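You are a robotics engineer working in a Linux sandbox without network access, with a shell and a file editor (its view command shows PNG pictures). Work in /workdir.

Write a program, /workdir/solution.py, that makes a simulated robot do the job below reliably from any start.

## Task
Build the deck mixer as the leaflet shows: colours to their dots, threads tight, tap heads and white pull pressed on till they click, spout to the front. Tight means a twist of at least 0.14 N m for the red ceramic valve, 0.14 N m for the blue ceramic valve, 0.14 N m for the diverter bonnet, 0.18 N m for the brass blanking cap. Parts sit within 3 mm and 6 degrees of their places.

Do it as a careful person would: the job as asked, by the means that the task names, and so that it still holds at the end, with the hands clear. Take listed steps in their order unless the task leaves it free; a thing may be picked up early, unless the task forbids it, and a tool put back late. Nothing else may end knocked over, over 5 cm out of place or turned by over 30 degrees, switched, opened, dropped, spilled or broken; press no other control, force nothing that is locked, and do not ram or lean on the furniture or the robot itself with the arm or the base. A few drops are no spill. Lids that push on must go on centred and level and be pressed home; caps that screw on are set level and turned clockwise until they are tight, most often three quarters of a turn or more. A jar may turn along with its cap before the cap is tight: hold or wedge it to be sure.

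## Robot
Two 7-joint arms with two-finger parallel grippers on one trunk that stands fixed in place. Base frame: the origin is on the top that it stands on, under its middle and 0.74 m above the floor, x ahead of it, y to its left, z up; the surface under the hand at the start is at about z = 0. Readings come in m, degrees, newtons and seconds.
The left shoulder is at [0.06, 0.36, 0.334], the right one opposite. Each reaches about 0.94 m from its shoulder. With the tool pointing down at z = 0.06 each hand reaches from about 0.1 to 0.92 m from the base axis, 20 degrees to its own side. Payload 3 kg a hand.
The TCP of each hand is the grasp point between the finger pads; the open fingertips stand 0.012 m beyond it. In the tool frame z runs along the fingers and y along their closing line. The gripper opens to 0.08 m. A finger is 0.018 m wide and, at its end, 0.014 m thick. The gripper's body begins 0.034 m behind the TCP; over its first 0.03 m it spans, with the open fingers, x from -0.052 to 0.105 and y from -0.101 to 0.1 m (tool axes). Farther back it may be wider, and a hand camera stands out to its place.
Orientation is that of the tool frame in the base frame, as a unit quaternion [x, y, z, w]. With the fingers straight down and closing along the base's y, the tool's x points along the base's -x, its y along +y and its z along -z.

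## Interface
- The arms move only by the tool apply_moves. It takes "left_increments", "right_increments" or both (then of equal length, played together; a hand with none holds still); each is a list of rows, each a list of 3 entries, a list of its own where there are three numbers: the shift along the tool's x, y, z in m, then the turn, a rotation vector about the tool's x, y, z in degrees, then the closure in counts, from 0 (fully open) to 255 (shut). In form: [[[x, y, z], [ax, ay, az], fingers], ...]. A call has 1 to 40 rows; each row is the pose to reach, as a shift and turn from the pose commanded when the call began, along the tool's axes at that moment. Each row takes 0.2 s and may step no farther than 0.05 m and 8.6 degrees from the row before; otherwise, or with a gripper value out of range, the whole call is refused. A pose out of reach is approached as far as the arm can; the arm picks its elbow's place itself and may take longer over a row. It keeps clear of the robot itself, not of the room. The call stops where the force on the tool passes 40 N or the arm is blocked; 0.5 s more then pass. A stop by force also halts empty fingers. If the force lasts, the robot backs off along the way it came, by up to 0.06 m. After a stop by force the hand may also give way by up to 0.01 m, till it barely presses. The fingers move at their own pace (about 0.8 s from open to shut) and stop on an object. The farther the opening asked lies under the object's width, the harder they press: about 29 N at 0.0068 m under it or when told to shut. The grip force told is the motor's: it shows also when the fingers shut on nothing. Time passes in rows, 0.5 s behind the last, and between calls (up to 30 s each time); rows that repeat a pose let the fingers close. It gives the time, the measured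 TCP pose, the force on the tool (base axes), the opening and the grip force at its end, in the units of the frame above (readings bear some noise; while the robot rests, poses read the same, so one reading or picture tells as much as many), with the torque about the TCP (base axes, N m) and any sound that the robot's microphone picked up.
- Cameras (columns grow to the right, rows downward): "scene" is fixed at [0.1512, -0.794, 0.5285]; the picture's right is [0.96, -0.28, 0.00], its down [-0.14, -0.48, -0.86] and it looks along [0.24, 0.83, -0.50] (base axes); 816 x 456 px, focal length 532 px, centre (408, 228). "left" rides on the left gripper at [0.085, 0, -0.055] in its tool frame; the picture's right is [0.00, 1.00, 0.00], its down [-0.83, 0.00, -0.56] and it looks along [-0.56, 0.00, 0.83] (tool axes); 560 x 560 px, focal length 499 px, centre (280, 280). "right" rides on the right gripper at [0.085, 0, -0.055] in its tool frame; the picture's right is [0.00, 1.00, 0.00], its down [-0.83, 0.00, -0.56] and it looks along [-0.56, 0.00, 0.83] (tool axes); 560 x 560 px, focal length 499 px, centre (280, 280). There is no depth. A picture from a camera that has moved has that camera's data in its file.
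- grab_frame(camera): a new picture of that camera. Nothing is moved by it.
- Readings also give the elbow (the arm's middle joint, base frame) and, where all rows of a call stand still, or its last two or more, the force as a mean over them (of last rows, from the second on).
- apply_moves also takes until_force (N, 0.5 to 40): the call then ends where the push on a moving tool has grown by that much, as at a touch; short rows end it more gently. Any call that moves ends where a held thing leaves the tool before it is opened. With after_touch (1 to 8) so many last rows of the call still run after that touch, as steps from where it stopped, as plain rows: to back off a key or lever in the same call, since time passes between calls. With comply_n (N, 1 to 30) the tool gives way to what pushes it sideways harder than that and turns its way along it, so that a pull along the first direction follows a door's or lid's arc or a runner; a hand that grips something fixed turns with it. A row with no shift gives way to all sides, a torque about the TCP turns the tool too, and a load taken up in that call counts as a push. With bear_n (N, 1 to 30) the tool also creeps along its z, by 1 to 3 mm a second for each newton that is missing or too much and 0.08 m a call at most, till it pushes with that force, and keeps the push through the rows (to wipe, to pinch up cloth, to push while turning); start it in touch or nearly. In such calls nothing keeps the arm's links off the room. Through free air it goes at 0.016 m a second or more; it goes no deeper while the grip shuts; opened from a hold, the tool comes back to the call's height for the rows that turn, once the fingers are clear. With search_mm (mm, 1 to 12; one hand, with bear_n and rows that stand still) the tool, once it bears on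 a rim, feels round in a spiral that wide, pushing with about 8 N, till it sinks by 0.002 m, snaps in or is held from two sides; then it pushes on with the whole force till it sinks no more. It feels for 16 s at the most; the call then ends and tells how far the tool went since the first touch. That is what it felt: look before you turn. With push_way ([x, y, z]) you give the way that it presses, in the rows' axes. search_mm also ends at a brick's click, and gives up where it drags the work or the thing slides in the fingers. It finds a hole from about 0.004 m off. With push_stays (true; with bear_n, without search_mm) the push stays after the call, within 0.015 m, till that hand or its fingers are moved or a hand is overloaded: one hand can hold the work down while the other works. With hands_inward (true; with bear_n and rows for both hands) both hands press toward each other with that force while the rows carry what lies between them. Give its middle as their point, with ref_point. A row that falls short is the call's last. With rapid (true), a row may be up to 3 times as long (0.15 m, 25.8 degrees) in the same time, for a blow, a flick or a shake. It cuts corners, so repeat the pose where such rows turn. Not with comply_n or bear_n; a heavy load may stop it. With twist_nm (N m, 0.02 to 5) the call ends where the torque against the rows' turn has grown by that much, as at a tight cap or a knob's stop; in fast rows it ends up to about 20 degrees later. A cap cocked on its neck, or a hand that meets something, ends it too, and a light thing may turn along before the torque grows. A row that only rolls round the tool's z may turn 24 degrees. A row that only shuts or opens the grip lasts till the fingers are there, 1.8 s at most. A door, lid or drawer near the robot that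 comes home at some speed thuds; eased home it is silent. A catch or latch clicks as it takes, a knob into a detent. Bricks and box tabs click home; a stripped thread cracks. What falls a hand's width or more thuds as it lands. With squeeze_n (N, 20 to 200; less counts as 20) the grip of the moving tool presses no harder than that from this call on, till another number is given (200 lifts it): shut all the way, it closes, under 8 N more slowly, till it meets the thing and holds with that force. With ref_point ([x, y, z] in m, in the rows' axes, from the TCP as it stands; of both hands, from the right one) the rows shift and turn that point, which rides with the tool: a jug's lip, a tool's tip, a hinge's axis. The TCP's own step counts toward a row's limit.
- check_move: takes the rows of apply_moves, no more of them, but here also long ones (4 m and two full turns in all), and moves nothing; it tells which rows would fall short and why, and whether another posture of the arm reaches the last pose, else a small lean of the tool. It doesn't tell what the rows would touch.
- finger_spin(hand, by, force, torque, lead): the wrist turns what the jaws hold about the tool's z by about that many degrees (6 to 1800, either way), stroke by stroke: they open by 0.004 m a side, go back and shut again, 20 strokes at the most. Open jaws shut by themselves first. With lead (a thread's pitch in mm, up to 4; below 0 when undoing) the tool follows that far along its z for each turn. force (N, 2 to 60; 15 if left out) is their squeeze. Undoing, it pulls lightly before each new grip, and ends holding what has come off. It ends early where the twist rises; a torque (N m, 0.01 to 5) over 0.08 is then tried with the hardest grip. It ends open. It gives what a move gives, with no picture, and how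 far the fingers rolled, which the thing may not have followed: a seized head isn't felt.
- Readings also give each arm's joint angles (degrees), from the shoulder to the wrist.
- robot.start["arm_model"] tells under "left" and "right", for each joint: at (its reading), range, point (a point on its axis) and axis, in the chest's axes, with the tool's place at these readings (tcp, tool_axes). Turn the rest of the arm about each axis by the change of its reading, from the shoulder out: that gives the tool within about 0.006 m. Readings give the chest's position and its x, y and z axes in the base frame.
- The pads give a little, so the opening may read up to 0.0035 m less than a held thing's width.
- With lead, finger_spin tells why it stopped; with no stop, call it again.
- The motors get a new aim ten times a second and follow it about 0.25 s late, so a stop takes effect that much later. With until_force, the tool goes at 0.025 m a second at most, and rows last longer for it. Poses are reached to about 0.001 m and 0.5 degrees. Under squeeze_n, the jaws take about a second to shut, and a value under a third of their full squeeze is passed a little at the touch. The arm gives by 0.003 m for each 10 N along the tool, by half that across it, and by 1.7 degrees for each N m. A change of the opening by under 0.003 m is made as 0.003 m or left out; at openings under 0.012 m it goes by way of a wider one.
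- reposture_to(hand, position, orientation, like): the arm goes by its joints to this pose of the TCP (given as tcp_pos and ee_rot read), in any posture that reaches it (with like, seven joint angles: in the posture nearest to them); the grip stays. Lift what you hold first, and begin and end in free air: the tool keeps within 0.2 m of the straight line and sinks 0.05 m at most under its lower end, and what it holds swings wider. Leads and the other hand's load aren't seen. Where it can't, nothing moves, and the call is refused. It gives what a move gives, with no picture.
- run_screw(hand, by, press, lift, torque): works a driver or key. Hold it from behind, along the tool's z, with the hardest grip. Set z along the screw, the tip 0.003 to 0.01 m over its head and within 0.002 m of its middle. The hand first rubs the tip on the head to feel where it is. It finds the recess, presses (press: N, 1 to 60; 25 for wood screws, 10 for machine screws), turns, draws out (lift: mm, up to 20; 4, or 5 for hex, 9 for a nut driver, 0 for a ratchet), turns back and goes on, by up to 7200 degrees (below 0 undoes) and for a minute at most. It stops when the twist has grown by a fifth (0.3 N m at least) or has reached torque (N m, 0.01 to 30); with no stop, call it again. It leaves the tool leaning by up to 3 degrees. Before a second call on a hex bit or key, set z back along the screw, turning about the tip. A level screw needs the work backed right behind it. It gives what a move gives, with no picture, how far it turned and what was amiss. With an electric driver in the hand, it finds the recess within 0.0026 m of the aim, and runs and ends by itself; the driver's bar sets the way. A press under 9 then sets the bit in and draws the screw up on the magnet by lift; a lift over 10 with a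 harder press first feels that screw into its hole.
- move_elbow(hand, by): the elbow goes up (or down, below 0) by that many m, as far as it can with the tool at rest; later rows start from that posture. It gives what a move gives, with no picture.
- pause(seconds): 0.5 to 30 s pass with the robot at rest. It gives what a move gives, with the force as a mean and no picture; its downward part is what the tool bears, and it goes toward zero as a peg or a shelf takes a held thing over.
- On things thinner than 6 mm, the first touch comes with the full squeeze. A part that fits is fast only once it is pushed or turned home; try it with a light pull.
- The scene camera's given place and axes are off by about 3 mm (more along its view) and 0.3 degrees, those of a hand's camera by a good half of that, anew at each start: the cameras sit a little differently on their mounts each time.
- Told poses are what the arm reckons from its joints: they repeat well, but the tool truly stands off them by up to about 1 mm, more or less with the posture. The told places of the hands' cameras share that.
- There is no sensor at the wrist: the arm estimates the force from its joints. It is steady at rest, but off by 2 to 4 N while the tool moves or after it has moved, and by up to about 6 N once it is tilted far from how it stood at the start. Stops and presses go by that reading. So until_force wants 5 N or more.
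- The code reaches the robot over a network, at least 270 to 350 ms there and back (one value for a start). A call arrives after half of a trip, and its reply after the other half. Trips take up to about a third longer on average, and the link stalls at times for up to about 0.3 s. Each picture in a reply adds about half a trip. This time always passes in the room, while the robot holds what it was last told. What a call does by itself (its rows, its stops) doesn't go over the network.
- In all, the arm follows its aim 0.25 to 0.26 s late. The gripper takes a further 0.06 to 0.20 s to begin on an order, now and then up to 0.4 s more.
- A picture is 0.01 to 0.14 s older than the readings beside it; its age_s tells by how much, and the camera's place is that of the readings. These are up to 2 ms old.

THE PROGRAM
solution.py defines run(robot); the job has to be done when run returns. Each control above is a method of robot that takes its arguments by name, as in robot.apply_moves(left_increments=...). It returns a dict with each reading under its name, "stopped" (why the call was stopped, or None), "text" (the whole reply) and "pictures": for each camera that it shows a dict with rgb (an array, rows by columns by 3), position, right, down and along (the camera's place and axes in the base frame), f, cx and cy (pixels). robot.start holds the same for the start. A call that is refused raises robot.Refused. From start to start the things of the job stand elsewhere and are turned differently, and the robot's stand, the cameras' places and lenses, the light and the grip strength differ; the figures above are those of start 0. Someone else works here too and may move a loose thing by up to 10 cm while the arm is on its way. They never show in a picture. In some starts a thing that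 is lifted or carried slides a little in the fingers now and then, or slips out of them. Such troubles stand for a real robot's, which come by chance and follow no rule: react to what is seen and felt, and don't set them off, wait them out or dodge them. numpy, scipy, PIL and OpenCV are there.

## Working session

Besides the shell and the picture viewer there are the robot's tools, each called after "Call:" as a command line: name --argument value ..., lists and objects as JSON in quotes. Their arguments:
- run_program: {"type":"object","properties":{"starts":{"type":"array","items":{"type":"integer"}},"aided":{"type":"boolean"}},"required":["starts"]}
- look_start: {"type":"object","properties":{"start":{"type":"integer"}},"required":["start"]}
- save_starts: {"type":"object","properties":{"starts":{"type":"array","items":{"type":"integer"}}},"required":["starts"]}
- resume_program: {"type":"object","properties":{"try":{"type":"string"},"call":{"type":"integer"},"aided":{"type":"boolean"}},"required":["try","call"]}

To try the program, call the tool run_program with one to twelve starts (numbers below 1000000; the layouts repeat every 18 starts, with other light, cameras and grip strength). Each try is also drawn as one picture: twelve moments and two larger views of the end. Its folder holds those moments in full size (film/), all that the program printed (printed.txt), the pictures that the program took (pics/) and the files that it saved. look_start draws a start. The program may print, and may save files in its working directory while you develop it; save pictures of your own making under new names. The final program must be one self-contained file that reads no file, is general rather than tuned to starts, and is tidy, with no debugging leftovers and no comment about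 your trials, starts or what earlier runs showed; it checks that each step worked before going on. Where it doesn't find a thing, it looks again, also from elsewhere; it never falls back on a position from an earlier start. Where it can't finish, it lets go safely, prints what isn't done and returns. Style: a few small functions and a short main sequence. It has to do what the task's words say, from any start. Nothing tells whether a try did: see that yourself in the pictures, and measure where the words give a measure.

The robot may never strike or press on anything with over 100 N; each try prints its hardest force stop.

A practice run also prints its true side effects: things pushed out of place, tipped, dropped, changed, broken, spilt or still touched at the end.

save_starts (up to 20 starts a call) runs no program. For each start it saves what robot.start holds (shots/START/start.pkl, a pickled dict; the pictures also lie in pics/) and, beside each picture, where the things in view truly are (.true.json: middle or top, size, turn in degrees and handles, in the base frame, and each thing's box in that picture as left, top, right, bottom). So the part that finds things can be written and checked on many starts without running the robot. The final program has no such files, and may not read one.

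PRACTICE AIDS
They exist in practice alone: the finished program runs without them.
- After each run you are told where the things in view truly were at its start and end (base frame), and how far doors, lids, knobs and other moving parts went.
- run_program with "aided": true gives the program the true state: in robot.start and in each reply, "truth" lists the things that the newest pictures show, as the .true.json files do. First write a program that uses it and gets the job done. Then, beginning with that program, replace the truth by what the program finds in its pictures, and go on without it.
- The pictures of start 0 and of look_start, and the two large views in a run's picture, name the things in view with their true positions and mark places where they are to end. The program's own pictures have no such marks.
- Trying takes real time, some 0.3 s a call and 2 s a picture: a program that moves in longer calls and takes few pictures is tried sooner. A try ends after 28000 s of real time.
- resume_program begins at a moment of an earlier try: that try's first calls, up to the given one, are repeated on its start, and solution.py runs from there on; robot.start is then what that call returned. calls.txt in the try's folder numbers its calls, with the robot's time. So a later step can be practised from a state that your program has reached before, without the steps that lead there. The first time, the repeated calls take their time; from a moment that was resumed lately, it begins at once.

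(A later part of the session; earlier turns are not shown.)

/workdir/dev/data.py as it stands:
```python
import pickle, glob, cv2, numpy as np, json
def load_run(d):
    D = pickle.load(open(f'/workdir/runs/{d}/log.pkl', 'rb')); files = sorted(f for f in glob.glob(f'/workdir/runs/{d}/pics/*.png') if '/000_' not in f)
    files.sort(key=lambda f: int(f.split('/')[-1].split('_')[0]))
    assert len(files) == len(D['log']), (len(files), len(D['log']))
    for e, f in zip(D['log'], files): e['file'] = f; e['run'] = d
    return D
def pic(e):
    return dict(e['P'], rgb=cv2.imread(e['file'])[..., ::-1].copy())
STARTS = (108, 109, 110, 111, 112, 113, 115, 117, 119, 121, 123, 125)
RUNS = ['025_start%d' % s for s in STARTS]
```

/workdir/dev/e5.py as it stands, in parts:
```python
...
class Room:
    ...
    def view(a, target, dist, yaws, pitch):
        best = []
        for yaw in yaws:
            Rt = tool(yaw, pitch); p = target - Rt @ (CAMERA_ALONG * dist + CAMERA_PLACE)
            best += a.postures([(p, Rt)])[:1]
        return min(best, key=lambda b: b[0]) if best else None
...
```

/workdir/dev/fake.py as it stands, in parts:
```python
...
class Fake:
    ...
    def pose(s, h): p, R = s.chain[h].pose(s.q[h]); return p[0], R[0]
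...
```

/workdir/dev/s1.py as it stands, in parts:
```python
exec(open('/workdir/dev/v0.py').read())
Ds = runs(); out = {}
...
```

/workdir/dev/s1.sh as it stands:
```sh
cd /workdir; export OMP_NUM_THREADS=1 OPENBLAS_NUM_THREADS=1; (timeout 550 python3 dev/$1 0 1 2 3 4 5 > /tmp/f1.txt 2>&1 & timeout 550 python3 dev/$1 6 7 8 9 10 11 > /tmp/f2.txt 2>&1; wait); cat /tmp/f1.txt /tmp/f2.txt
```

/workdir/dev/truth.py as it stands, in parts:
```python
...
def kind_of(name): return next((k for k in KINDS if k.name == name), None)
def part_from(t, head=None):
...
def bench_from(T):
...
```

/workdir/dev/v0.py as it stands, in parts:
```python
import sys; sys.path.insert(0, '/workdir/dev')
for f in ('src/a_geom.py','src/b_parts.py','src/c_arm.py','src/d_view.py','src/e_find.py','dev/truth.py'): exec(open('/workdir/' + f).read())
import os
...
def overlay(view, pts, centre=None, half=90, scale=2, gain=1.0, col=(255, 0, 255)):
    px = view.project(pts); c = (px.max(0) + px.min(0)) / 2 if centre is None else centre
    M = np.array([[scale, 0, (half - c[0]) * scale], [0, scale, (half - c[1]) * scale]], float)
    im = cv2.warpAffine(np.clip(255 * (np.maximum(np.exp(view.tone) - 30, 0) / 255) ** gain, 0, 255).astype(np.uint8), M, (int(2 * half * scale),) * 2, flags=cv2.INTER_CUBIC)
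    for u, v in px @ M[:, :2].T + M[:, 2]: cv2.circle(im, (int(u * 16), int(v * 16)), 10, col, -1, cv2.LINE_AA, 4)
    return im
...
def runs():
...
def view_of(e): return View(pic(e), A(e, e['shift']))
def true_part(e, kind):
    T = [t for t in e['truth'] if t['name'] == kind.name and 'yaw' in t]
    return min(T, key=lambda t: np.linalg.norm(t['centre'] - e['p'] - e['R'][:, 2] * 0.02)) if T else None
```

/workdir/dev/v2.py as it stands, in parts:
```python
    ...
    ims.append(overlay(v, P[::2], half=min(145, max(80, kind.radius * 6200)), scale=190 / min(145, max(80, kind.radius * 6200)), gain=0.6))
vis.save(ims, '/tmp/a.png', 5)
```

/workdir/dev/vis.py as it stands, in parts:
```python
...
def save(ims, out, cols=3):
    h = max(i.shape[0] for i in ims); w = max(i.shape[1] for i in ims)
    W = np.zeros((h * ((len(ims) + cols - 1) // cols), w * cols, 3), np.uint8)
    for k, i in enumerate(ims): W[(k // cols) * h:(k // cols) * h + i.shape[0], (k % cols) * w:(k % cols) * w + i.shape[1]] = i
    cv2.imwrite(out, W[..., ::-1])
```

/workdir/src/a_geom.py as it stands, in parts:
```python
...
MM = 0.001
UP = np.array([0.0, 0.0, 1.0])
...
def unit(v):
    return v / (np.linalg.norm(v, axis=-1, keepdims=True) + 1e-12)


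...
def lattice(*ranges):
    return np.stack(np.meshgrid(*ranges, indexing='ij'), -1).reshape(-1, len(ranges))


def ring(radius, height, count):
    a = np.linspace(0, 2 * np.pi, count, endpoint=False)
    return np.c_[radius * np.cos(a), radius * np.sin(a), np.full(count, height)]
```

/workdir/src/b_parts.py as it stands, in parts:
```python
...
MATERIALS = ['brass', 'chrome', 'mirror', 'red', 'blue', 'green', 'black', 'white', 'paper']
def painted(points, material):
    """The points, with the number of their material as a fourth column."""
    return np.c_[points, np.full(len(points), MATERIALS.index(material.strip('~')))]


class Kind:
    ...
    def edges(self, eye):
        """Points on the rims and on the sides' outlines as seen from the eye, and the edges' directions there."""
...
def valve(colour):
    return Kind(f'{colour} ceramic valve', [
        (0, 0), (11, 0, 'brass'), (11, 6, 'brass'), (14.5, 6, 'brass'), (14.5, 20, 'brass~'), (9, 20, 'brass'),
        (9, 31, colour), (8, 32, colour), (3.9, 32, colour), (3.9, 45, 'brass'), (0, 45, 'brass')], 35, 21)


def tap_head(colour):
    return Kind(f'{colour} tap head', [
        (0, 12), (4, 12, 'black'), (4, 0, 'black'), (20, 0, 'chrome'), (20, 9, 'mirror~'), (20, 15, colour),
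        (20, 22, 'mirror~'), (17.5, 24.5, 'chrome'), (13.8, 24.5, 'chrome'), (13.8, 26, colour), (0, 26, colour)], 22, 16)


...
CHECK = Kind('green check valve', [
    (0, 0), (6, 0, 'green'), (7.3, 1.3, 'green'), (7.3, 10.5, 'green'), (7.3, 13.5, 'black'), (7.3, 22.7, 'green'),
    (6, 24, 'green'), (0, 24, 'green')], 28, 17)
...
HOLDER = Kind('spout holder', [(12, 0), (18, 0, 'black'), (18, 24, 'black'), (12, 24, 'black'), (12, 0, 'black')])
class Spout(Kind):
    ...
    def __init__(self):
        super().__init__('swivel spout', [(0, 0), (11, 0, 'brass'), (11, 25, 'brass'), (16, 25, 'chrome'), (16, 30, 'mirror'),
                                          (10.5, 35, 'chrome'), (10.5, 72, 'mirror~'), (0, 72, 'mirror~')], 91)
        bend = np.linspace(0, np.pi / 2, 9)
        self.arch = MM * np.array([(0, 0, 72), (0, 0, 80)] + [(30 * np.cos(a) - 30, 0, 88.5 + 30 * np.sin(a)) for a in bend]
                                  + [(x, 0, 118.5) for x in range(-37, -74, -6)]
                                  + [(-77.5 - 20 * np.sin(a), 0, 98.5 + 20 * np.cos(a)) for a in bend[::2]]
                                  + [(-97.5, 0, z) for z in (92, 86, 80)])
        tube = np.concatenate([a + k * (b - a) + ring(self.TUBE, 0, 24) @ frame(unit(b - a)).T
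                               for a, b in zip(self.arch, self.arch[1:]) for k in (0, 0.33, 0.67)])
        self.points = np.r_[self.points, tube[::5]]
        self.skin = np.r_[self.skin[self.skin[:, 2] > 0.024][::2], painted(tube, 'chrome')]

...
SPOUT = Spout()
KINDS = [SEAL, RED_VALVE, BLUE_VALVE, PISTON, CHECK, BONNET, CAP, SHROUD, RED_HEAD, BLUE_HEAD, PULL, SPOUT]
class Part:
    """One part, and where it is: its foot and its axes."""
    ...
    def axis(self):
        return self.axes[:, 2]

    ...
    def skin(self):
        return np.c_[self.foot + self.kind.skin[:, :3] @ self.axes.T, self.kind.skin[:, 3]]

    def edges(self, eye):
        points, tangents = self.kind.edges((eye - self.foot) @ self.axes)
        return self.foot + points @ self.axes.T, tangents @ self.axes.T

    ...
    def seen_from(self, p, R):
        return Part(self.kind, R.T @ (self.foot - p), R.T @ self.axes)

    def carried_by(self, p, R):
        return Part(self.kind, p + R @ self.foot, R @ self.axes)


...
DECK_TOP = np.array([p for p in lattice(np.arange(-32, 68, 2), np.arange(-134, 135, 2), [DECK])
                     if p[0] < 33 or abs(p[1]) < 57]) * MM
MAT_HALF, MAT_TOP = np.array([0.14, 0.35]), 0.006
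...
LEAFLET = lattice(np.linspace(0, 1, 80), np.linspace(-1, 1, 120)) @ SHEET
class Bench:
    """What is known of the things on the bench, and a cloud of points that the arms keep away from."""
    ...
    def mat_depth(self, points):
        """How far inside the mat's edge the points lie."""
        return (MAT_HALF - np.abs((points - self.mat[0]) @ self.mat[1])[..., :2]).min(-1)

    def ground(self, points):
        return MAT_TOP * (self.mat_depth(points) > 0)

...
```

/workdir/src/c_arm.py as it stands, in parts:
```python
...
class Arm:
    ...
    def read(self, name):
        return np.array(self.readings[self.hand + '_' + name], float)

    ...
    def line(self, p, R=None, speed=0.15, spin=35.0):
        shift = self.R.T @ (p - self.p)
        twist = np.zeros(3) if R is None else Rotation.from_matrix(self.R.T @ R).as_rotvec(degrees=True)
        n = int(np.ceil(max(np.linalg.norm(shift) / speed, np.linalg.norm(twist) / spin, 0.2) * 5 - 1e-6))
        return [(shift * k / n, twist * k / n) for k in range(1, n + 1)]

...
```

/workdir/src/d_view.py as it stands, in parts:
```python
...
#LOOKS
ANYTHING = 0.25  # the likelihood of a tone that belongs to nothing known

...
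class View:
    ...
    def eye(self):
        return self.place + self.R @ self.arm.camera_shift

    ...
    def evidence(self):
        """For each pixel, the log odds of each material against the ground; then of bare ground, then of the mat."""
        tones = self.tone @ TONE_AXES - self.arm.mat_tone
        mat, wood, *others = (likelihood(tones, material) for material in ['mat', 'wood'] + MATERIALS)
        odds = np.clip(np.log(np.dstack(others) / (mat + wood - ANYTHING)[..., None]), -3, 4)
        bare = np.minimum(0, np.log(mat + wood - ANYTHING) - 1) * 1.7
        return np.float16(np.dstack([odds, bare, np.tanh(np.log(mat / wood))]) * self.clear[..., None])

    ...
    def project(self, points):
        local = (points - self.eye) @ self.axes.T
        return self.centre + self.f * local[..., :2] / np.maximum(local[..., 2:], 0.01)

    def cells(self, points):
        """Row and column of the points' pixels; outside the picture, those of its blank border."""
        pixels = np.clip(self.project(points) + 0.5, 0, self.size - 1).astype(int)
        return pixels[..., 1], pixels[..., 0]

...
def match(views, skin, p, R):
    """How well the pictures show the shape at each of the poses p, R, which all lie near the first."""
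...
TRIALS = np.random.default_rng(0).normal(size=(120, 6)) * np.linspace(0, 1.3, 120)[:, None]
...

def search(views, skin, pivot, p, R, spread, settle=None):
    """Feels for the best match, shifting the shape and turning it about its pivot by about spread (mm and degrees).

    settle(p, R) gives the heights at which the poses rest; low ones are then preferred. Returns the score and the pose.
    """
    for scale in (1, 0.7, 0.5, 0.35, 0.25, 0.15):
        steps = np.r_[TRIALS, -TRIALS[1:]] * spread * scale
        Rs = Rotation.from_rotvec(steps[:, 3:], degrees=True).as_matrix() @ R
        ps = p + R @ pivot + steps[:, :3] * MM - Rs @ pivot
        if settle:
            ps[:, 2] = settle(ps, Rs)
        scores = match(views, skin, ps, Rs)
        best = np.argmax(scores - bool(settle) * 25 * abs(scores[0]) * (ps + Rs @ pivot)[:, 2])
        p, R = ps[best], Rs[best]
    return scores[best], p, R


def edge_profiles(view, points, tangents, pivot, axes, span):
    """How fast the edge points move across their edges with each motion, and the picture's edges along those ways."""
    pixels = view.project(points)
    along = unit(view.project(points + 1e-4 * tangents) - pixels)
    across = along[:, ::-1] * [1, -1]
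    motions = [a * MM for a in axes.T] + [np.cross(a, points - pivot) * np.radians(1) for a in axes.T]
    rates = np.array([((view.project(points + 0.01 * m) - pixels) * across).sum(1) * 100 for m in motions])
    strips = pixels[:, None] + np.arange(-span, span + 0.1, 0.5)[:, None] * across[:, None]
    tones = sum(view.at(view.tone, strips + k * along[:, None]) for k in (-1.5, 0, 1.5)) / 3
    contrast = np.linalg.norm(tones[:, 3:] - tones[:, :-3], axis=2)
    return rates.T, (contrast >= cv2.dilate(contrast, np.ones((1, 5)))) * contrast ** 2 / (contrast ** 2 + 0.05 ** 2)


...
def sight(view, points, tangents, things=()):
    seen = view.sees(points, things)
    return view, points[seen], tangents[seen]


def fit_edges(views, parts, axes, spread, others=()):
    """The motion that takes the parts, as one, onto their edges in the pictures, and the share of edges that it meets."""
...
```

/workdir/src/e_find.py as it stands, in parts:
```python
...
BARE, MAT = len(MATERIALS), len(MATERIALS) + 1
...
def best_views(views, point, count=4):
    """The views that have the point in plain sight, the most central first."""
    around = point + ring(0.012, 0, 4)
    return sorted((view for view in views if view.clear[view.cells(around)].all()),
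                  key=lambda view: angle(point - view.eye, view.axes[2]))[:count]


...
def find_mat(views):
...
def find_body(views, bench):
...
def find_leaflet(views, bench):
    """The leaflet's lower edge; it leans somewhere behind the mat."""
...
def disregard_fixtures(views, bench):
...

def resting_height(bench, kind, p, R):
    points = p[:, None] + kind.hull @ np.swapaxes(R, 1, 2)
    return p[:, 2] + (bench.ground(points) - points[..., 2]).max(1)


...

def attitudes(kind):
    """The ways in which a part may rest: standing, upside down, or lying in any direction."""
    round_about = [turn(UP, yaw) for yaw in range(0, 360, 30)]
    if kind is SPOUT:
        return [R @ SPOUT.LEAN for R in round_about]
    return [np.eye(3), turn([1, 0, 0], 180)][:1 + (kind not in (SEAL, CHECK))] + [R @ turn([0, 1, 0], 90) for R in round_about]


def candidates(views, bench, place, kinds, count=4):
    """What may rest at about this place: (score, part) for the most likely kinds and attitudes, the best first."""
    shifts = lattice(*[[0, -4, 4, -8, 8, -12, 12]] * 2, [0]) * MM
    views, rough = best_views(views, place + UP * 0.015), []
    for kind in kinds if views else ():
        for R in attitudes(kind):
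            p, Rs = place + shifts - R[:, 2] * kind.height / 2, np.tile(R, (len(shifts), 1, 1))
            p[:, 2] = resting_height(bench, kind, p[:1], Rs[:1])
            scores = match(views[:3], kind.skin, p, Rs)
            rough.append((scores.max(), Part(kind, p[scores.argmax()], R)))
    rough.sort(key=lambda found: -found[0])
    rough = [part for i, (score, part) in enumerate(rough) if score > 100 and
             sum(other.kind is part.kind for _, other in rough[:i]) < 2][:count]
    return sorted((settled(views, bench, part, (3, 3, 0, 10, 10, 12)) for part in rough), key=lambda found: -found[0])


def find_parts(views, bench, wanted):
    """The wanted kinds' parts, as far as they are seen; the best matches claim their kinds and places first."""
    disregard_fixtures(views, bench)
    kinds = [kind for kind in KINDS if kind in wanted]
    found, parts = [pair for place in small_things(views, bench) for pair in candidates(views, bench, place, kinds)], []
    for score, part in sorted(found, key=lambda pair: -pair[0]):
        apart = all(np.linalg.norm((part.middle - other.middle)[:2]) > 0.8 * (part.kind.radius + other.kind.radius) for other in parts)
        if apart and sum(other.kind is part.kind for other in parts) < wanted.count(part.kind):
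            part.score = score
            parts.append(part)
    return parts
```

```bash
cd /workdir; python3 - <<'E'
s=open('src/b_parts.py').read()
s=s.replace("self.skin = np.r_[self.skin[self.skin[:, 2] > 0.024][::2], painted(tube, 'chrome')]","self.skin = np.r_[HOLDER.skin[::3], self.skin[self.skin[:, 2] > 0.024][::2], painted(tube, 'chrome')]")
open('src/b_parts.py','w').write(s)
s=open('src/d_view.py').read()
a=s.index("def search(views"); b=s.index("def edge_profiles")
s=s[:a]+'''def search(views, skin, pivot, p, R, spread, settle=lambda p, R: (p, R, 0)):
    """Feels for the best match, shifting the shape and turning it about its pivot by about spread (mm and degrees).

    settle lets the poses come to rest, and tells what share of its score each loses. Returns the score and the pose.
    """
    for scale in (1, 0.7, 0.5, 0.35, 0.25, 0.15):
        steps = np.r_[TRIALS, -TRIALS[1:]] * spread * scale
        Rs = Rotation.from_rotvec(steps[:, 3:], degrees=True).as_matrix() @ R
        ps, Rs, loss = settle(p + R @ pivot + steps[:, :3] * MM - Rs @ pivot, Rs)
        scores = match(views, skin, ps, Rs)
        best = np.argmax(scores - loss * abs(scores[0]))
        p, R = ps[best], Rs[best]
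    return scores[best], p, R


'''+s[b:]
open('src/d_view.py','w').write(s)
s=open('src/e_find.py').read()
a=s.index("def resting_height"); b=s.index("def attitudes")
s=s[:a]+'''def dropped(bench, kind, p, R):
    """The poses, lowered till they touch the ground, and a loss that favours those that lie low."""
    points = p[:, None] + kind.hull @ np.swapaxes(R, 1, 2)
    p = p + UP * (bench.ground(points) - points[..., 2]).max(1, keepdims=True)
    return p, R, 15 * (p[:, 2] + R[:, 2, 2] * kind.height / 2)


def stood(bench, kind, p, R):
    """The poses of a part that stands on one of its ends; over the mat's edge it tips toward the table."""
    middle, way_up = p + R[:, :, 2] * kind.height / 2, np.sign(R[0, 2, 2])
    base = kind.corners[kind.corners[:, 1] == (0 if way_up > 0 else kind.height), 0].max()
    depth = bench.mat_depth(middle)
    inward = unit(np.stack([bench.mat_depth(middle + step) - depth for step in np.eye(3) * MM], 1))
    tilt = np.arcsin(np.minimum(MAT_TOP / (base + np.abs(depth)), 0.6))
    tilt *= (depth < 0) & (depth + tilt * kind.height / 2 > -base)
    R = Rotation.from_rotvec(np.cross(inward, UP) * tilt[:, None]).as_matrix() @ np.diag([1, way_up, way_up])
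    return dropped(bench, kind, middle - R[:, :, 2] * kind.height / 2, R)[0], R, 0


def settled(views, bench, part):
    """A score, and the part where it rests and matches the pictures best; it scores more if it stands, and stands free."""
    kind, standing = part.kind, min(part.tilt, 180 - part.tilt) < 40
    rest = stood if standing and kind is not SPOUT else dropped
    score, *pose = search(views, kind.skin, UP * kind.height / 2, part.foot, part.axes,
                          np.array([3, 3, 0, 10 * (not standing), 10 * (not standing), 12]), lambda p, R: rest(bench, kind, p, R))
    part = Part(kind, *pose)
    around = part.middle + ring(np.hypot(kind.radius, kind.height / 2) + 0.012, 0, 40)
    crowding = np.mean([view.evidence[(*view.cells(around), BARE)] for view in views]) / -4
    return score * np.interp(crowding, [0.2, 0.45], [1, 0]) * (1 + 0.1 * (part.tilt < 40)), part


'''+s[b:]
a=s.index("def candidates"); b=s.index("def find_parts")
s=s[:a]+'''def candidates(views, bench, place, kinds):
    """What may rest at about this place: (score, part) for the likely kinds and attitudes, the best first."""
    shifts = lattice(*[[0, -4, 4, -8, 8, -12, 12]] * 2, [0]) * MM
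    views, rough = best_views(views, place + UP * 0.015), []
    for kind in kinds if views else ():
        tried = []
        for R in attitudes(kind):
            p, Rs = place + shifts - R[:, 2] * kind.height / 2, np.tile(R, (len(shifts), 1, 1))
            p[:, 2] = dropped(bench, kind, p[:1], Rs[:1])[0][0, 2]
            scores = match(views[:3], kind.skin, p, Rs)
            tried.append((scores.max(), Part(kind, p[scores.argmax()], R)))
        rough += tried[:1] + sorted(tried[1:], key=lambda pair: -pair[0])[:2]
    least = max([150] + [0.65 * score for score, _ in rough])
    return sorted((settled(views, bench, part) for score, part in rough if score > least), key=lambda pair: -pair[0])


def sharpened(views, bench, part):
    """The resting part with its edges on those of the close pictures, and the share of edges that were met."""
    flat = min(part.tilt, 180 - part.tilt) < 1 and abs(bench.mat_depth(part.middle) + 0.002) > part.kind.radius + 0.003
    if flat or part.kind is SPOUT:
        parts = [part] + [Part(HOLDER, part.foot, np.eye(3))] * (part.kind is SPOUT)
        *motion, met = fit_edges(views, parts, np.eye(3), (2, 2, 0, 0, 0, 0))
        return part.carried_by(*motion), met
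    *motion, met = fit_edges(views, [part], np.eye(3), (2, 2, 2, 7, 7, 7))
    part = part.carried_by(*motion)
    ray = part.middle - views[0].eye
    fall = dropped(bench, part.kind, part.foot[None], part.axes[None])[0][0, 2] - part.foot[2]
    return part.carried_by(ray / ray[2] * fall, np.eye(3)), met


'''+s[b:]
open('src/e_find.py','w').write(s)
E
cat > dev/s2.py <<'E'
exec(open('/workdir/dev/v0.py').read())
Ds = runs(); E = []
for k in map(int, sys.argv[1:]):
    D = Ds[k]; T = [t for e in D['log'][:12] for t in e['truth']]; b = bench_from(T); sv = [view_of(e) for e in D['log'][:12]]; b.mat = find_mat(sv); del sv; line = []
    for i, e in enumerate(D['log']):
        if not e['tag'].startswith('hover') or 'spout' in e['tag']: continue
        kind = kind_of(e['tag'][6:]); t = true_part(e, kind)
        if t is None: continue
        v = view_of(e); disregard_fixtures([v], b); c = np.array(t['centre']); t0 = time.process_time()
        C = candidates([v], b, c * [1, 1, 0] + [0.002, -0.002, 0], KINDS[:-1])
        if not C: line.append('!!%d %s none' % (i, kind.name)); continue
        R = [(sc,) + sharpened([v], b, p) for sc, p in C[:5] if sc > 0.7 * C[0][0]]; R.sort(key=lambda r: -r[0] * (r[2] + 0.3)); sc, p, met = R[0]
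        d = (p.middle - c) / MM; E.append((KINDS.index(kind), sc, met, *d, p.tilt - t['tilt'], time.process_time() - t0))
        if p.kind is not kind or np.abs(d).max() > 2.6 or abs(p.tilt - t['tilt']) > 4 or met < 0.35: line.append('!!%d %s->%s %d %.2f %s tilt %.0f/%.0f' % (i, kind.name.split()[-1], p.kind.name.split()[-1], sc, met, d.round(1), p.tilt, t['tilt']))
    print(RUNS[k], *line, sep='\n   ')
E = np.array(E)
for i in range(11): x = E[E[:, 0] == i]; print(KINDS[i].name, len(x), 'score %d..%d met %.2f..%.2f' % (x[:, 1].min(), np.median(x[:, 1]), x[:, 2].min(), np.median(x[:, 2])), np.median(x[:, 3:], 0))
E
sh dev/s1.sh s1.py | grep -oE "^025_start[0-9]+|[a-z]+:[0-9]+ !![^t]*tilt [0-9/]*|spo:[0-9]*|t [0-9]+$" | tr '\n' ' '; echo; sh dev/s1.sh s2.py
```

```text
025_start108 spo:7846 t 28 025_start109 val:1924 !![-196.  -90.  -17.] tilt 112/0 spo:8380 t 24 025_start110 spo:7770 t 24 025_start111 spo:4789 t 22 025_start112 spo:8020 t 22 025_start113 spo:3730 t 26 025_start115 spo:7404 t 28 025_start117 spo:5025 t 22 025_start119 spo:6236 t 27 025_start121 spo:4993 !![-86.   1.   1.] tilt 3/3 t 25 025_start123 spo:5660 t 23 025_start125 val:2017 !![397. 126. -14.] tilt 87/0 pis:1216 !![-1. -0. -2.] tilt 77/68 spo:7659 t 28 
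025_start108
025_start109
   !!34 valve->valve 2117 0.54 [-1.3 -0.2  1.2] tilt 95/90
   !!37 valve->shroud 3016 0.10 [  1.6 -21.8   5.5] tilt 0/90
025_start110
   !!27 valve->valve 2213 0.71 [-0.9  3.2 -0.5] tilt 0/0
   !!43 valve->valve 2946 0.54 [-2.1  0.4  1.7] tilt 102/113
025_start111
   !!50 valve->shroud 3491 0.21 [  7.  -17.1  10.2] tilt 91/90
   !!75 bonnet->shroud 3278 0.13 [-12.4  -2.   17.8] tilt 80/0
   !!100 shroud->shroud 3314 0.19 [-0.6  7.7  4.3] tilt 88/0
025_start112
   !!24 valve->valve 3565 0.68 [0.8 0.9 1.3] tilt 95/90
   !!27 valve->shroud 2296 0.24 [-10.4 -20.4  12.5] tilt 102/90
   !!92 head->shroud 3115 0.20 [ 7.9 -5.2  5.5] tilt 0/0
   !!95 head->shroud 3731 0.14 [  4.5 -20.4   5.5] tilt 0/0
025_start113
   !!49 valve->valve 1746 0.64 [-0.3  2.8  1.1] tilt 96/102
   !!52 valve->valve 1829 0.68 [  3.3 -15.4   0.2] tilt 116/90
   !!53 valve->valve 3346 0.55 [1.5 0.3 2.5] tilt 86/90
black seat seal 14 score 1474..1827 met 0.57..0.60 [0.55 0.18 0.   0.   0.24]
red ceramic valve 16 score 1854..2692 met 0.24..0.68 [0.1  0.13 0.36 0.   0.24]
blue ceramic valve 30 score 1746..2905 met 0.10..0.66 [ 0.44 -0.16  1.49 -0.31  0.23]
diverter piston 6 score 1019..1223 met 0.57..0.58 [-0.03  0.05 -0.5   0.    0.22]
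green check valve 6 score 1396..1430 met 0.67..0.71 [0.19 0.19 0.   0.   0.26]
diverter bonnet 6 score 2855..3132 met 0.13..0.47 [-0.35 -0.02  0.    0.14  0.38]
brass blanking cap 6 score 4024..4458 met 0.54..0.57 [ 0.25  0.04 -0.5   0.    0.39]
chrome shroud 15 score 3314..6387 met 0.19..0.53 [-0.07  0.18 -0.5   0.    0.25]
red tap head 6 score 4125..5018 met 0.46..0.48 [0.35 0.59 0.   0.   0.21]
blue tap head 12 score 3115..5286 met 0.14..0.47 [ 0.73 -0.7   0.    0.    0.2 ]
white diverter pull 6 score 1867..2213 met 0.54..0.60 [-0.04  0.18  0.    0.    0.27]
025_start115
   !!16 seal->shroud 3137 0.26 [-11.9  -1.2  18. ] tilt 89/0
   !!21 seal->seal 1861 0.60 [0.5 2.9 0. ] tilt 0/0
   !!29 valve->shroud 3529 0.23 [  4.2 -20.3   5.5] tilt 0/90
   !!47 valve->valve 1717 0.55 [-6.  -3.9  0.8] tilt 99/90
   !!72 valve->shroud 747 0.19 [-6.3  4.4 13.9] tilt 104/0
025_start117
   !!28 valve->valve 2650 0.52 [-0.1 -3.5  1.7] tilt 102/111
   !!31 valve->shroud 3012 0.26 [  7.4 -17.1  10.9] tilt 94/90
025_start119
025_start121
   !!31 valve->valve 2765 0.69 [ 3.7 -0.3 -0.5] tilt 0/0
   !!43 valve->valve 1351 0.70 [-5.5  8.1  0.4] tilt 104/90
   !!46 valve->valve 2300 0.58 [-0.7  1.9  1.6] tilt 101/111
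   !!47 valve->valve 3136 0.57 [-1.4  2.2  1.2] tilt 106/111
   !!54 valve->valve 3203 0.66 [ 3.1 -0.1 -0.5] tilt 0/0
025_start123
   !!37 valve->shroud 3589 0.16 [ -0.3 -17.1   5.5] tilt 0/90
   !!41 valve->valve 2456 0.72 [-3.7 -1.2 -0.5] tilt 0/0
025_start125
   !!24 valve->valve 2585 0.67 [-3.4  0.6 -0.5] tilt 0/0
   !!35 piston->cap 2211 0.28 [ 6.8 -7.8  3.9] tilt 72/68
   !!38 piston->piston 1677 0.58 [-1.1 -0.4  0.5] tilt 92/99
   !!46 diverter piston none
   !!50 valve->shroud 1526 0.10 [ 6.9 -3.8 19.3] tilt 107/90
   !!54 valve->valve 1531 0.63 [-4.7 -1.1  0. ] tilt 0/0
   !!107 blue tap head none
   !!108 head->shroud 3746 0.19 [ 3.9 -7.1  5.5] tilt 0/180
   !!111 head->head 2512 0.52 [1.2 0.2 0.5] tilt 82/90
   !!112 head->head 2550 0.52 [1.  0.4 0.3] tilt 83/90
   !!115 head->head 2554 0.26 [-7.7  2.1  0. ] tilt 0/180
   !!116 head->head 3860 0.47 [-1.6  0.4  0. ] tilt 180/180
black seat seal 17 score 1706..1902 met 0.26..0.60 [ 0.   -0.08  0.    0.    0.24]
red ceramic valve 20 score 1593..2516 met 0.23..0.67 [ 0.27 -0.05  0.47  0.    0.24]
blue ceramic valve 33 score 1351..2595 met 0.16..0.66 [-0.27 -0.11  1.32  0.    0.28]
diverter piston 10 score 1169..1323 met 0.28..0.58 [-0.28 -0.31 -0.39  0.    0.23]
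green check valve 10 score 747..1409 met 0.10..0.69 [-0.18 -0.45  0.    0.    0.26]
diverter bonnet 6 score 2294..3729 met 0.42..0.46 [-0.11 -0.11  0.23  0.61  0.32]
brass blanking cap 6 score 4120..4285 met 0.54..0.57 [ 0.42 -0.41 -0.5   0.    0.39]
chrome shroud 24 score 2461..7249 met 0.43..0.52 [-0.03  0.01 -0.5   0.    0.26]
red tap head 6 score 4223..5108 met 0.45..0.47 [0.26 0.43 0.   0.   0.2 ]
blue tap head 19 score 2512..5121 met 0.19..0.47 [0.27 0.16 0.   0.   0.21]
white diverter pull 6 score 1802..2105 met 0.51..0.56 [ 0.12 -0.31  0.    0.    0.27]
```

```bash
cd /workdir; cat > dev/s3.py <<'E'
exec(open('/workdir/dev/v0.py').read())
Ds = runs(); ims = []
for a in sys.argv[1:]:
    st, i = map(int, a.split(':')); D = Ds[STARTS.index(st)]; T = [t for e in D['log'][:12] for t in e['truth']]; b = bench_from(T); b.mat = find_mat([view_of(e) for e in D['log'][:12]])
    e = D['log'][i]; kind = kind_of(e['tag'][6:]); t = true_part(e, kind); v = view_of(e); disregard_fixtures([v], b); c = np.array(t['centre'])
    C = candidates([v], b, c * [1, 1, 0], [kind]); R = [(sc,) + sharpened([v], b, p) for sc, p in C]; R.sort(key=lambda r: -r[0] * (r[2] + 0.3))
    print(a, D['log'][i - 1]['tag'], t['centre'], t['size'], t['tilt'], ['%d %.2f %.0f' % (r[0], r[2], r[1].tilt) for r in R])
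    P = sight(v, *R[0][1].edges(v.eye), [R[0][1]])[1] if R else c[None]
    im = overlay(v, P[::2], centre=v.project(c), half=125, scale=1.3, gain=0.7); cv2.putText(im, a, (3, 14), 0, 0.5, (255, 255, 0)); cv2.circle(im, (162, 162), 3, (255, 255, 0), -1); ims.append(im)
vis.save(ims, '/tmp/a.png', 5)
E
timeout 500 python3 dev/s3.py 110:27 121:31 113:52 121:43 110:43 111:100 115:21 125:46 125:107 125:115
```

```text
110:27 held red ceramic valve [0.423, 0.133, 0.029] [0.031, 0.027, 0.045] 0 ['2205 0.71 0']
121:31 held red ceramic valve [0.484, 0.255, 0.023] [0.031, 0.027, 0.045] 0 ['2777 0.69 0']
113:52 held blue ceramic valve [0.394, 0.209, 0.019] [0.031, 0.027, 0.045] 90 ['1789 0.67 114', '1852 0.63 93']
121:43 hover blue ceramic valve [0.231, 0.125, 0.019] [0.031, 0.027, 0.045] 90 ['1421 0.67 104', '1451 0.63 96']
110:43 after red ceramic valve [0.179, 0.167, 0.012] [0.031, 0.027, 0.045] 113 ['3012 0.52 101', '2958 0.54 101']
111:100 after brass blanking cap [0.095, -0.056, 0.019] [0.046, 0.046, 0.037] 0 ['3052 0.23 95', '3087 0.17 115']
115:21 after black seat seal [0.255, -0.23, 0.011] [0.022, 0.022, 0.01] 0 ['1868 0.60 0', '1325 0.45 83', '1031 0.39 75']
125:46 held diverter piston [0.488, 0.367, 0.007] [0.016, 0.016, 0.043] 99 []
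125:107 held blue tap head [0.588, -0.3, 0.013] [0.042, 0.042, 0.026] 180 []
125:115 held blue tap head [0.41, -0.225, 0.019] [0.042, 0.042, 0.026] 180 ['2557 0.26 0', '1436 0.64 180']
```

View /tmp/a.png

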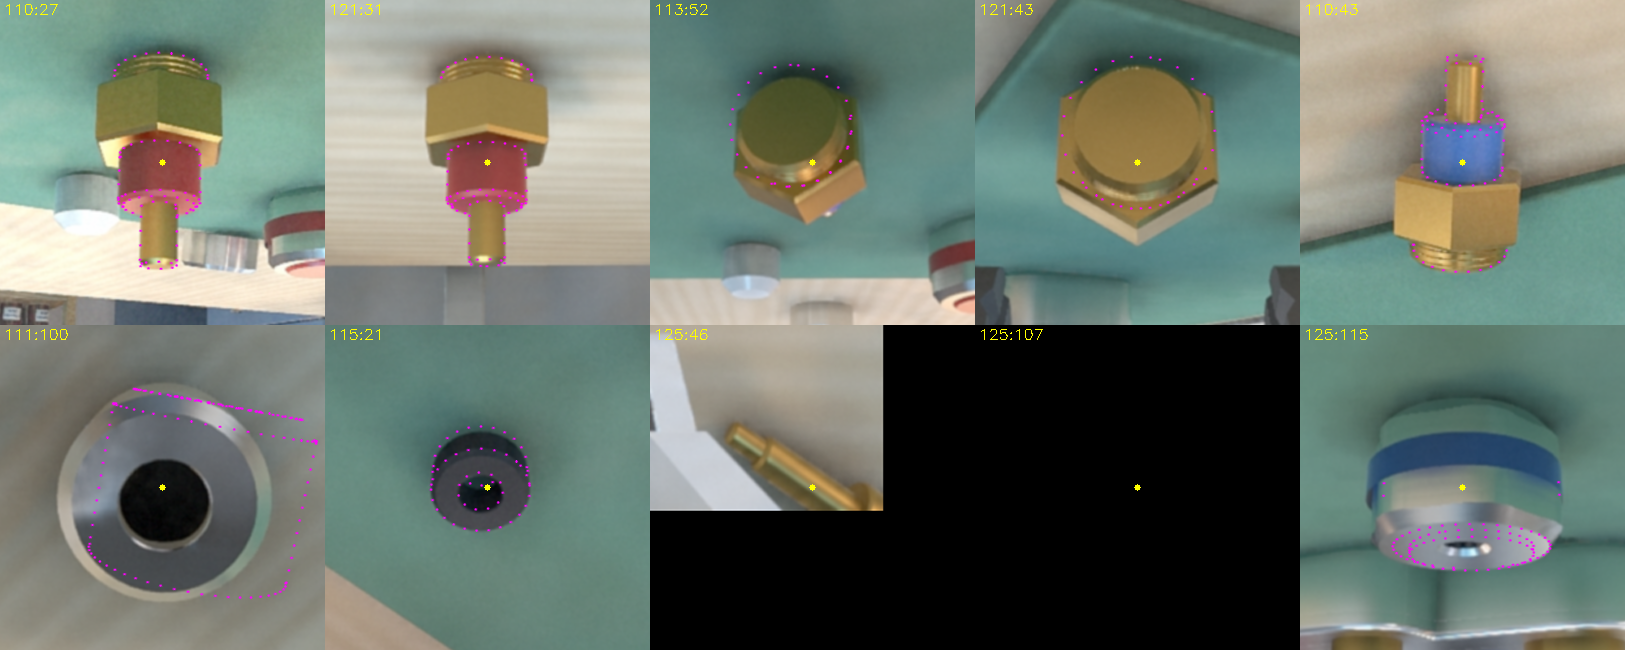

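```bash
cd /workdir; python3 - <<'E'
s=open('src/b_parts.py').read()
s=s.replace("(0, 0), (11, 0, 'brass'), (11, 6, 'brass'), (14.5, 6, 'brass'), (14.5, 20, 'brass~'), (9, 20, 'brass'),\n        (9, 31, colour),","(0, 0), (9.5, 0, 'brass'), (11, 1.5, 'brass'), (11, 6, 'brass'), (14.3, 6, 'brass~'), (14.3, 20, 'brass~'),\n        (9, 20, 'brass'), (9, 31, colour),")
s=s.replace("(4, 0, 'black'), (20, 0, 'chrome'), (20, 9, 'mirror~'), (20, 15, colour),\n        (20, 22, 'mirror~'),","(4, 0, 'black'), (17.5, 0, 'chrome'), (20, 2.5, 'mirror'), (20, 9, 'mirror~'),\n        (20.8, 9, colour), (20.8, 15, colour), (20, 15, colour + '~'), (20, 22, 'mirror~'),")
s=s.replace("colour), (20.8, 15, colour), (20, 15, colour + '~')","colour), (20.8, 15, colour), (20, 15, colour)")
open('src/b_parts.py','w').write(s)
s=open('src/d_view.py').read()
s=s.replace("-3, 4)\n        bare","-3, SUREST)\n        bare").replace("ANYTHING = 0.25","SUREST = [1.5 if name == 'mirror' else 4 for name in MATERIALS]  # what mirrors the ground looks much like a shadow\nANYTHING = 0.25")
open('src/d_view.py','w').write(s)
s=open('src/e_find.py').read()
a=s.index("def sharpened"); b=s.index("def find_parts")
s=s[:a]+'''def sharpened(views, bench, part):
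    """The share of the part's edges that close pictures show, and the part where they show it."""
    flat = min(part.tilt, 180 - part.tilt) < 1 and abs(bench.mat_depth(part.middle) + 0.002) > part.kind.radius + 0.003
    parts = [part] + [Part(HOLDER, part.foot, np.eye(3))] * (part.kind is SPOUT)
    spread = (2.5, 2.5, 0, 0, 0, 0) if flat or part.kind is SPOUT else (2, 2, 0.8, 6, 6, 6)
    *motion, met = fit_edges(views, parts, np.eye(3), spread)
    return met, part.carried_by(*motion)


def seen_closely(views, bench, part):
    """The part as close pictures show it, where it was expected or near there; None if they do not."""
    disregard_fixtures(views, bench)
    met, best = sharpened(views, bench, part)
    for _, other in candidates(views, bench, part.middle * [1, 1, 0], [part.kind]) if part.kind is not SPOUT else ():
        other_met, other = sharpened(views, bench, other)
        if other_met > met + 0.08:
            met, best = other_met, other
    best.met = met
    return best if met > 0.33 else None


'''+s[b:]
s=s.replace('''    for score, part in sorted(found, key=lambda pair: -pair[0]):
        apart = all(''','''    fixed = cKDTree(np.r_[bench.body[0] + DECK_TOP @ bench.body[1].T, bench.leaflet[0] + LEAFLET @ bench.leaflet[1].T][:, :2])
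    for score, part in sorted(found, key=lambda pair: -pair[0]):
        apart = fixed.query(part.middle[:2])[0] > 0.005 and all(''')
open('src/e_find.py','w').write(s)
E
cat > dev/s2.py <<'E'
exec(open('/workdir/dev/v0.py').read())
Ds = runs(); E = []; rng = np.random.default_rng(0)
for k in map(int, sys.argv[1:]):
    D = Ds[k]; sv = [view_of(e) for e in D['log'][:12]]; b = Bench(); b.mat = find_mat(sv); b.body = find_body(sv, b); b.leaflet = find_leaflet(sv, b); line = []
    parts = find_parts(sv, b, [kd for kd in KINDS for _ in range(kd.count)]); del sv; T = [t for e in D['log'][:12] for t in e['truth'] if 'yaw' in t]
    for p in parts:
        t = min((t for t in T if t['name'] == p.kind.name), key=lambda t: np.linalg.norm(t['centre'] - p.middle)); d = (p.middle - (part_from(t).middle if p.kind is SPOUT else t['centre'])) / MM
        if np.abs(d).max() > 3.5 or abs(p.tilt - t['tilt']) > 8: line.append('SURVEY %s %d %s tilt %.0f/%.0f' % (p.kind.name, p.score, d.round(0), p.tilt, t['tilt']))
    for i, e in enumerate(D['log']):
        if not e['tag'].startswith('hover') or 'spout' in e['tag'] or D['log'][i - 1]['tag'].startswith('held'): continue
        kind = kind_of(e['tag'][6:]); t = true_part(e, kind)
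        if t is None: continue
        v = view_of(e); c = np.array(t['centre']); ex = min((p for p in parts if p.kind is kind), key=lambda p: np.linalg.norm(p.middle - c))
        if np.linalg.norm(ex.middle - c) > 0.02:
            if t['tilt'] > 0: continue
            ex = part_from(t); ex.foot[:2] += rng.normal(size=2) * 0.002
        p = seen_closely([v], b, ex)
        if p is None: line.append('!!%d %s none' % (i, kind.name)); continue
        d = (p.middle - c) / MM; E.append((KINDS.index(kind), p.met, *d, p.tilt - t['tilt']))
        if np.abs(d).max() > 2.2 or abs(p.tilt - t['tilt']) > 4 or p.met < 0.4: line.append('!!%d %s %.2f %s tilt %.0f/%.0f' % (i, kind.name.split()[-1], p.met, d.round(1), p.tilt, t['tilt']))
    print(RUNS[k], len(parts), *line, sep=' | ')
E = np.array(E)
for i in range(11): x = E[E[:, 0] == i]; print(KINDS[i].name.split()[-1], 'met %.2f..%.2f' % (x[:, 1].min(), np.median(x[:, 1])), end='; ')
print()
E
sh dev/s1.sh s2.py; grep -A12 "TAKE black" runs/025_start115/printed.txt | grep -E "refine|held" | cut -c1-150
```

```text
025_start108 | 14
025_start109 | 14 | !!34 valve 0.66 [-0.6 -1.9  2.3] tilt 92/90
025_start110 | 14
025_start111 | 14
025_start112 | 14 | !!92 head 0.41 [-2.9  0.7  0. ] tilt 0/0
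025_start113 | 14 | SURVEY blue ceramic valve 2739 [-0.  1.  1.] tilt 90/102 | !!49 valve 0.73 [ 4.3 -1.4  2.4] tilt 103/102
seal met 0.57..0.60; valve met 0.63..0.69; valve met 0.66..0.73; piston met 0.55..0.58; valve met 0.67..0.71; bonnet met 0.42..0.47; cap met 0.54..0.57; shroud met 0.45..0.53; head met 0.51..0.53; head met 0.41..0.49; pull met 0.54..0.60; 
025_start115 | 14 | !!21 seal 0.61 [0.4 3.  0. ] tilt 0/0 | !!44 valve 0.70 [-0.3 -2.2  3. ] tilt 92/90
025_start117 | 14 | !!51 valve 0.77 [ 1.1 -0.5  2.4] tilt 92/90
025_start119 | 14 | !!44 valve 0.63 [ 0.9  0.4 -6.5] tilt 92/90 | !!45 valve 0.62 [2.3 0.7 1.8] tilt 91/90 | !!46 valve 0.63 [ 1.3  0.1 -6.7] tilt 92/90 | !!47 valve 0.63 [2.3 0.6 1.8] tilt 92/90
025_start121 | 14 | SURVEY swivel spout 4897 [-86.   1.   1.] tilt 3/3 | !!28 valve 0.75 [-0.4 -0.2 -0.6] tilt 95/90 | !!43 valve 0.53 [-2.2  3.6  1.7] tilt 93/90
025_start123 | 14
025_start125 | 14 | SURVEY diverter piston 1216 [-1. -0. -2.] tilt 77/68 | !!19 seal 0.57 [-2.6  0.2  0. ] tilt 0/0 | !!24 valve 0.66 [-3.3  0.6 -0.5] tilt 0/0 | !!31 valve 0.70 [-0.5 -0.2 -0.3] tilt 100/90 | !!33 valve 0.70 [-0.7 -0.2 -0.1] tilt 99/90
seal met 0.57..0.60; valve met 0.62..0.68; valve met 0.53..0.69; piston met 0.52..0.59; valve met 0.63..0.73; bonnet met 0.42..0.45; cap met 0.54..0.57; shroud met 0.43..0.51; head met 0.48..0.51; head met 0.43..0.49; pull met 0.53..0.57; 
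   refine [0.255, 0.165, 0.011] 176.0 0 moved [0. 0. 0.]
   held [0.255, 0.165, 0.072] 176.0 0 off [ 0.     -0.0001 -0.0005] tilt 1
   held [0.298, 0.055, 0.119] 56.0 0 off [ 0.0001 -0.0004 -0.0001] tilt 0
   refine [0.255, -0.23, 0.011] -90.0 0 moved [0. 0. 0.]
   held [0.255, -0.231, 0.072] -90.0 0 off [-0.0002  0.0001 -0.0004] tilt 1
   held [0.297, -0.145, 0.118] 30.0 0 off [ 0.0012 -0.0003  0.0009] tilt 0
```

```bash
cd /workdir; cat > /tmp/q.py <<'E'
exec(open('/workdir/dev/v0.py').read())
Ds = runs(); np.set_printoptions(precision=1)
for st in (115,112,125,110,108,121):
    D=Ds[STARTS.index(st)]; out={'left':[],'right':[]}
    for i, e in enumerate(D['log']):
        if not e['tag'].startswith('hover') or 'spout' in e['tag'] or D['log'][i - 1]['tag'].startswith('held'): continue
        kind = kind_of(e['tag'][6:]); t = true_part(e, kind)
        if t is None or t['tilt']>0 or e['R'][2,2]>-0.99: continue
        v=view_of(e); p=part_from(t); p.foot[2]=0.006*(p.foot[2]>0.003); *m,met=fit_edges([v],[p],np.eye(3),(2.5,2.5,0,0,0,0)); d=(p.carried_by(*m).foot-p.foot)@e['R']/MM
        out[e['hand']].append('%d%s(%.1f %.1f)'%(i,kind.name.split()[-1][:2],d[0],d[1]))
    for h in out: print(st,h,[e['shift'] for e in D['log'] if e['hand']==h][0]/MM,*out[h])
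print({k:v for k,v in Ds[6]['log'][21]['P'].items()})
E
timeout 500 python3 /tmp/q.py
```

```text
115 left [-1.5 -2.7  1.9] 21se(2.4 -1.8) 34va(0.1 0.6) 52va(1.4 0.0) 67pi(1.9 0.1) 72va(0.6 0.4) 77bo(1.3 0.2) 107sh(1.6 -0.7) 117he(-0.5 -1.8) 122pu(0.9 -0.0)
115 right [ 2.2 -2.1 -2.1] 16se(-0.1 0.3) 92ca(-1.4 0.4) 112he(-1.0 0.5)
112 left [-0.9 -1.4  1. ] 19se(-0.7 -0.4) 42pi(0.1 -0.8) 47va(0.2 0.3) 67ca(0.1 0.2) 82sh(-1.2 -0.9) 96he(-0.7 -1.5)
112 right [ 0.1  1.6 -2.4] 14se(1.2 0.1) 77sh(0.3 0.4) 87he(0.1 0.4) 101pu(0.2 0.4)
125 left [-1.  -2.6  1.2] 19se(-1.6 -2.0) 24va(-3.1 -1.4) 55va(-1.1 -1.9) 70ca(-0.3 -1.2) 85sh(0.2 -0.9) 94sh(-0.9 -1.0)
125 right [-1.6 -1.8  3.2] 60bo(0.9 0.4) 99he(-0.4 0.7)
110 left [-0.7  0.9  3.9] 14se(1.0 1.0) 19se(1.3 1.0) 28va(-0.1 0.5) 51va(-0.5 0.5) 61pi(0.2 0.2) 66va(0.1 0.4) 81ca(0.2 0.5) 96sh(0.2 0.4) 115he(-0.1 0.8) 120pu(0.2 0.5)
110 right [-1.4  0.6  0.8] 101sh(-0.4 0.6) 106he(-1.0 0.0)
108 left [ 1.  -0.4  1. ] 21se(0.2 2.1) 26va(0.2 2.1) 45va(-1.0 0.6) 55pi(-0.9 0.3) 60va(0.1 0.2) 65bo(-0.3 0.5) 95sh(-1.1 0.9) 105he(0.7 1.7) 110pu(-0.9 0.1)
108 right [ 0.3 -1.   0. ] 16se(1.2 -0.6) 75ca(-0.4 -0.3) 90sh(-0.5 -0.1) 100he(-0.6 -0.2)
121 left [-0.5 -0.3 -3.1] 14se(1.6 0.1) 23se(1.1 0.2) 32va(0.7 0.1) 55va(0.5 0.3) 70pi(0.4 0.5) 75va(0.3 0.3) 109sh(1.0 -0.6) 118sh(0.3 0.1) 123he(0.6 0.0) 132he(1.1 -0.7) 137pu(0.9 -0.3)
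121 right [ 0.6  0.8 -1. ] 95ca(-0.4 0.0) 114sh(-0.2 0.5)
{'position': array([ 0.3, -0.2,  0.1]), 'right': array([ 0.7, -0.7,  0. ]), 'down': array([-0.6, -0.6,  0.6]), 'along': array([-0.4, -0.4, -0.8]), 'f': 498.7, 'cx': 280.0, 'cy': 280.0, 'age_s': 0.025}
```

```bash
cd /workdir; cat > dev/s4.py <<'E'
exec(open('/workdir/dev/v0.py').read())
Ds = runs(); np.set_printoptions(precision=1); E = {}; rng = np.random.default_rng(0); SP = eval(sys.argv[1])
for D in Ds:
    for i, e in enumerate(D['log'][:-2]):
        h, a = D['log'][i + 1:i + 3]
        if not e['tag'].startswith('hover') or 'spout' in e['tag'] or not h['tag'].startswith('held') or not a['tag'].startswith('above'): continue
        kind = kind_of(e['tag'][6:]); t = true_part(e, kind)
        if t is None or t['tilt'] > 0 or e['R'][2, 2] > -0.99 or abs(h['p'][2] - t['centre'][2] + kind.height / 2 - kind.grip - 0.06) > 0.003: continue
        p = part_from(t); p.foot[2] = 0.006 * (p.foot[2] > 0.003); p = p.carried_by(*fit_edges([view_of(e)], [p], np.eye(3), (2.5, 2.5, 0, 0, 0, 0))[:2])
        pred = p.seen_from(h['p'] + h['R'][:, 2] * 0.06, h['R']); pred.foot[1] = 0
        for g in (h, a):
            v = view_of(g); tt = true_part(g, kind); slide = ((tt['centre'] - g['p']) @ g['R'])[2] - pred.middle[2]
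            res = []
            for dz in (0, -0.004):
                w = pred.carried_by(UP * dz, np.eye(3)).carried_by(v.p, v.R); *m, met = fit_edges([v], [w], v.R, SP); res.append((w.carried_by(*m).seen_from(v.p, v.R), met))
            f, met = res[0]; d = (f.foot - pred.foot) / MM
            E.setdefault(kind.name.split()[-1] + kind.name[0] * (kind is CHECK), []).append((d[0], d[1], d[2] - slide / MM, np.degrees(f.axis[0]), np.degrees(f.axis[1]), met, np.linalg.norm(res[1][0].foot - f.foot) / MM))
for k, x in E.items(): x = np.array(x); print('%-7s' % k, len(x), 'median', np.median(x[:, :5], 0), 'sd', x[:, :5].std(0), 'met %.2f..%.2f' % (x[:, 5].min(), np.median(x[:, 5])), 'unstable', (x[:, 6] > 1).sum(), 'worst x %.1f' % np.abs(x[:, 0]).max())
E
export OMP_NUM_THREADS=1 OPENBLAS_NUM_THREADS=1; (timeout 500 python3 dev/s4.py "(3,1,3,2,5,0)" > /tmp/f1.txt &  timeout 500 python3 dev/s4.py "(0.5,0.5,3,0,0,0)" > /tmp/f2.txt; wait); cat /tmp/f1.txt /tmp/f2.txt
```

```text
seal    46 median [-4.3  0.   2.7 -3.  -0.1] sd [0.9 0.5 0.4 0.3 0.4] met 0.56..0.66 unstable 2 worst x 6.2
valve   36 median [ 0.6  0.  -0.2 -0.7 -0. ] sd [0.7 0.6 0.4 0.4 0.7] met 0.67..0.73 unstable 0 worst x 2.1
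piston  22 median [ 0.8  0.  -2.7  5.8 -0.1] sd [0.9 0.3 0.6 1.2 0.4] met 0.59..0.63 unstable 14 worst x 3.2
valveg  24 median [ 0.7 -0.  -0.7  0.2 -0. ] sd [0.7 0.5 0.6 0.4 0.8] met 0.66..0.76 unstable 1 worst x 2.1
bonnet  14 median [-2.5  0.1  1.  -0.1 -0.1] sd [1.2 0.3 0.8 1.5 0.4] met 0.39..0.42 unstable 2 worst x 3.2
cap     24 median [-0.2  0.1  0.3  0.4 -0.1] sd [0.6 0.4 0.4 0.4 0.5] met 0.48..0.50 unstable 1 worst x 1.7
shroud  42 median [ 0.1 -0.1 -0.7  1.  -0.1] sd [ 0.9  0.6 13.5  0.4  0.5] met 0.10..0.56 unstable 2 worst x 2.9
head    42 median [ 2.3  0.1 -3.   0.1  0. ] sd [0.8 0.6 0.6 0.6 0.3] met 0.39..0.49 unstable 7 worst x 4.0
pull    24 median [-5.3  0.1  3.  -0.5 -0.2] sd [2.1 0.2 2.  2.7 0.5] met 0.52..0.61 unstable 7 worst x 6.8
seal    46 median [-6.   0.1  3.9  0.  -0. ] sd [1.  0.5 0.8 0.2 0.1] met 0.48..0.55 unstable 5 worst x 7.9
valve   36 median [ 0.4  0.1 -0.4  0.   0. ] sd [0.6 0.4 0.5 0.1 0.2] met 0.59..0.68 unstable 2 worst x 1.7
piston  22 median [ 0.5  0.  -1.  -0.   0.1] sd [0.9 0.3 0.6 0.2 0.2] met 0.50..0.54 unstable 5 worst x 2.9
valveg  24 median [ 0.5 -0.1 -0.6  0.   0.1] sd [0.6 0.4 0.5 0.2 0.2] met 0.58..0.73 unstable 0 worst x 1.8
bonnet  14 median [-0.3  0.1  0.2 -0.   0. ] sd [0.7 0.3 0.5 0.1 0.2] met 0.34..0.37 unstable 8 worst x 2.4
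cap     24 median [ 0.1 -0.   0.1 -0.  -0.1] sd [0.6 0.3 0.4 0.2 0.2] met 0.46..0.50 unstable 0 worst x 1.9
shroud  42 median [ 0.2 -0.1 -0.6  0.  -0. ] sd [ 0.7  0.5 13.6  0.2  0.2] met 0.08..0.52 unstable 3 worst x 2.0
head    42 median [ 2.1  0.1 -2.9 -0.  -0. ] sd [1.  0.5 0.7 0.1 0.1] met 0.31..0.48 unstable 5 worst x 4.2
pull    24 median [-5.2  0.1  2.9  0.  -0.1] sd [1.3 0.3 0.8 0.2 0.2] met 0.41..0.57 unstable 3 worst x 6.7
```

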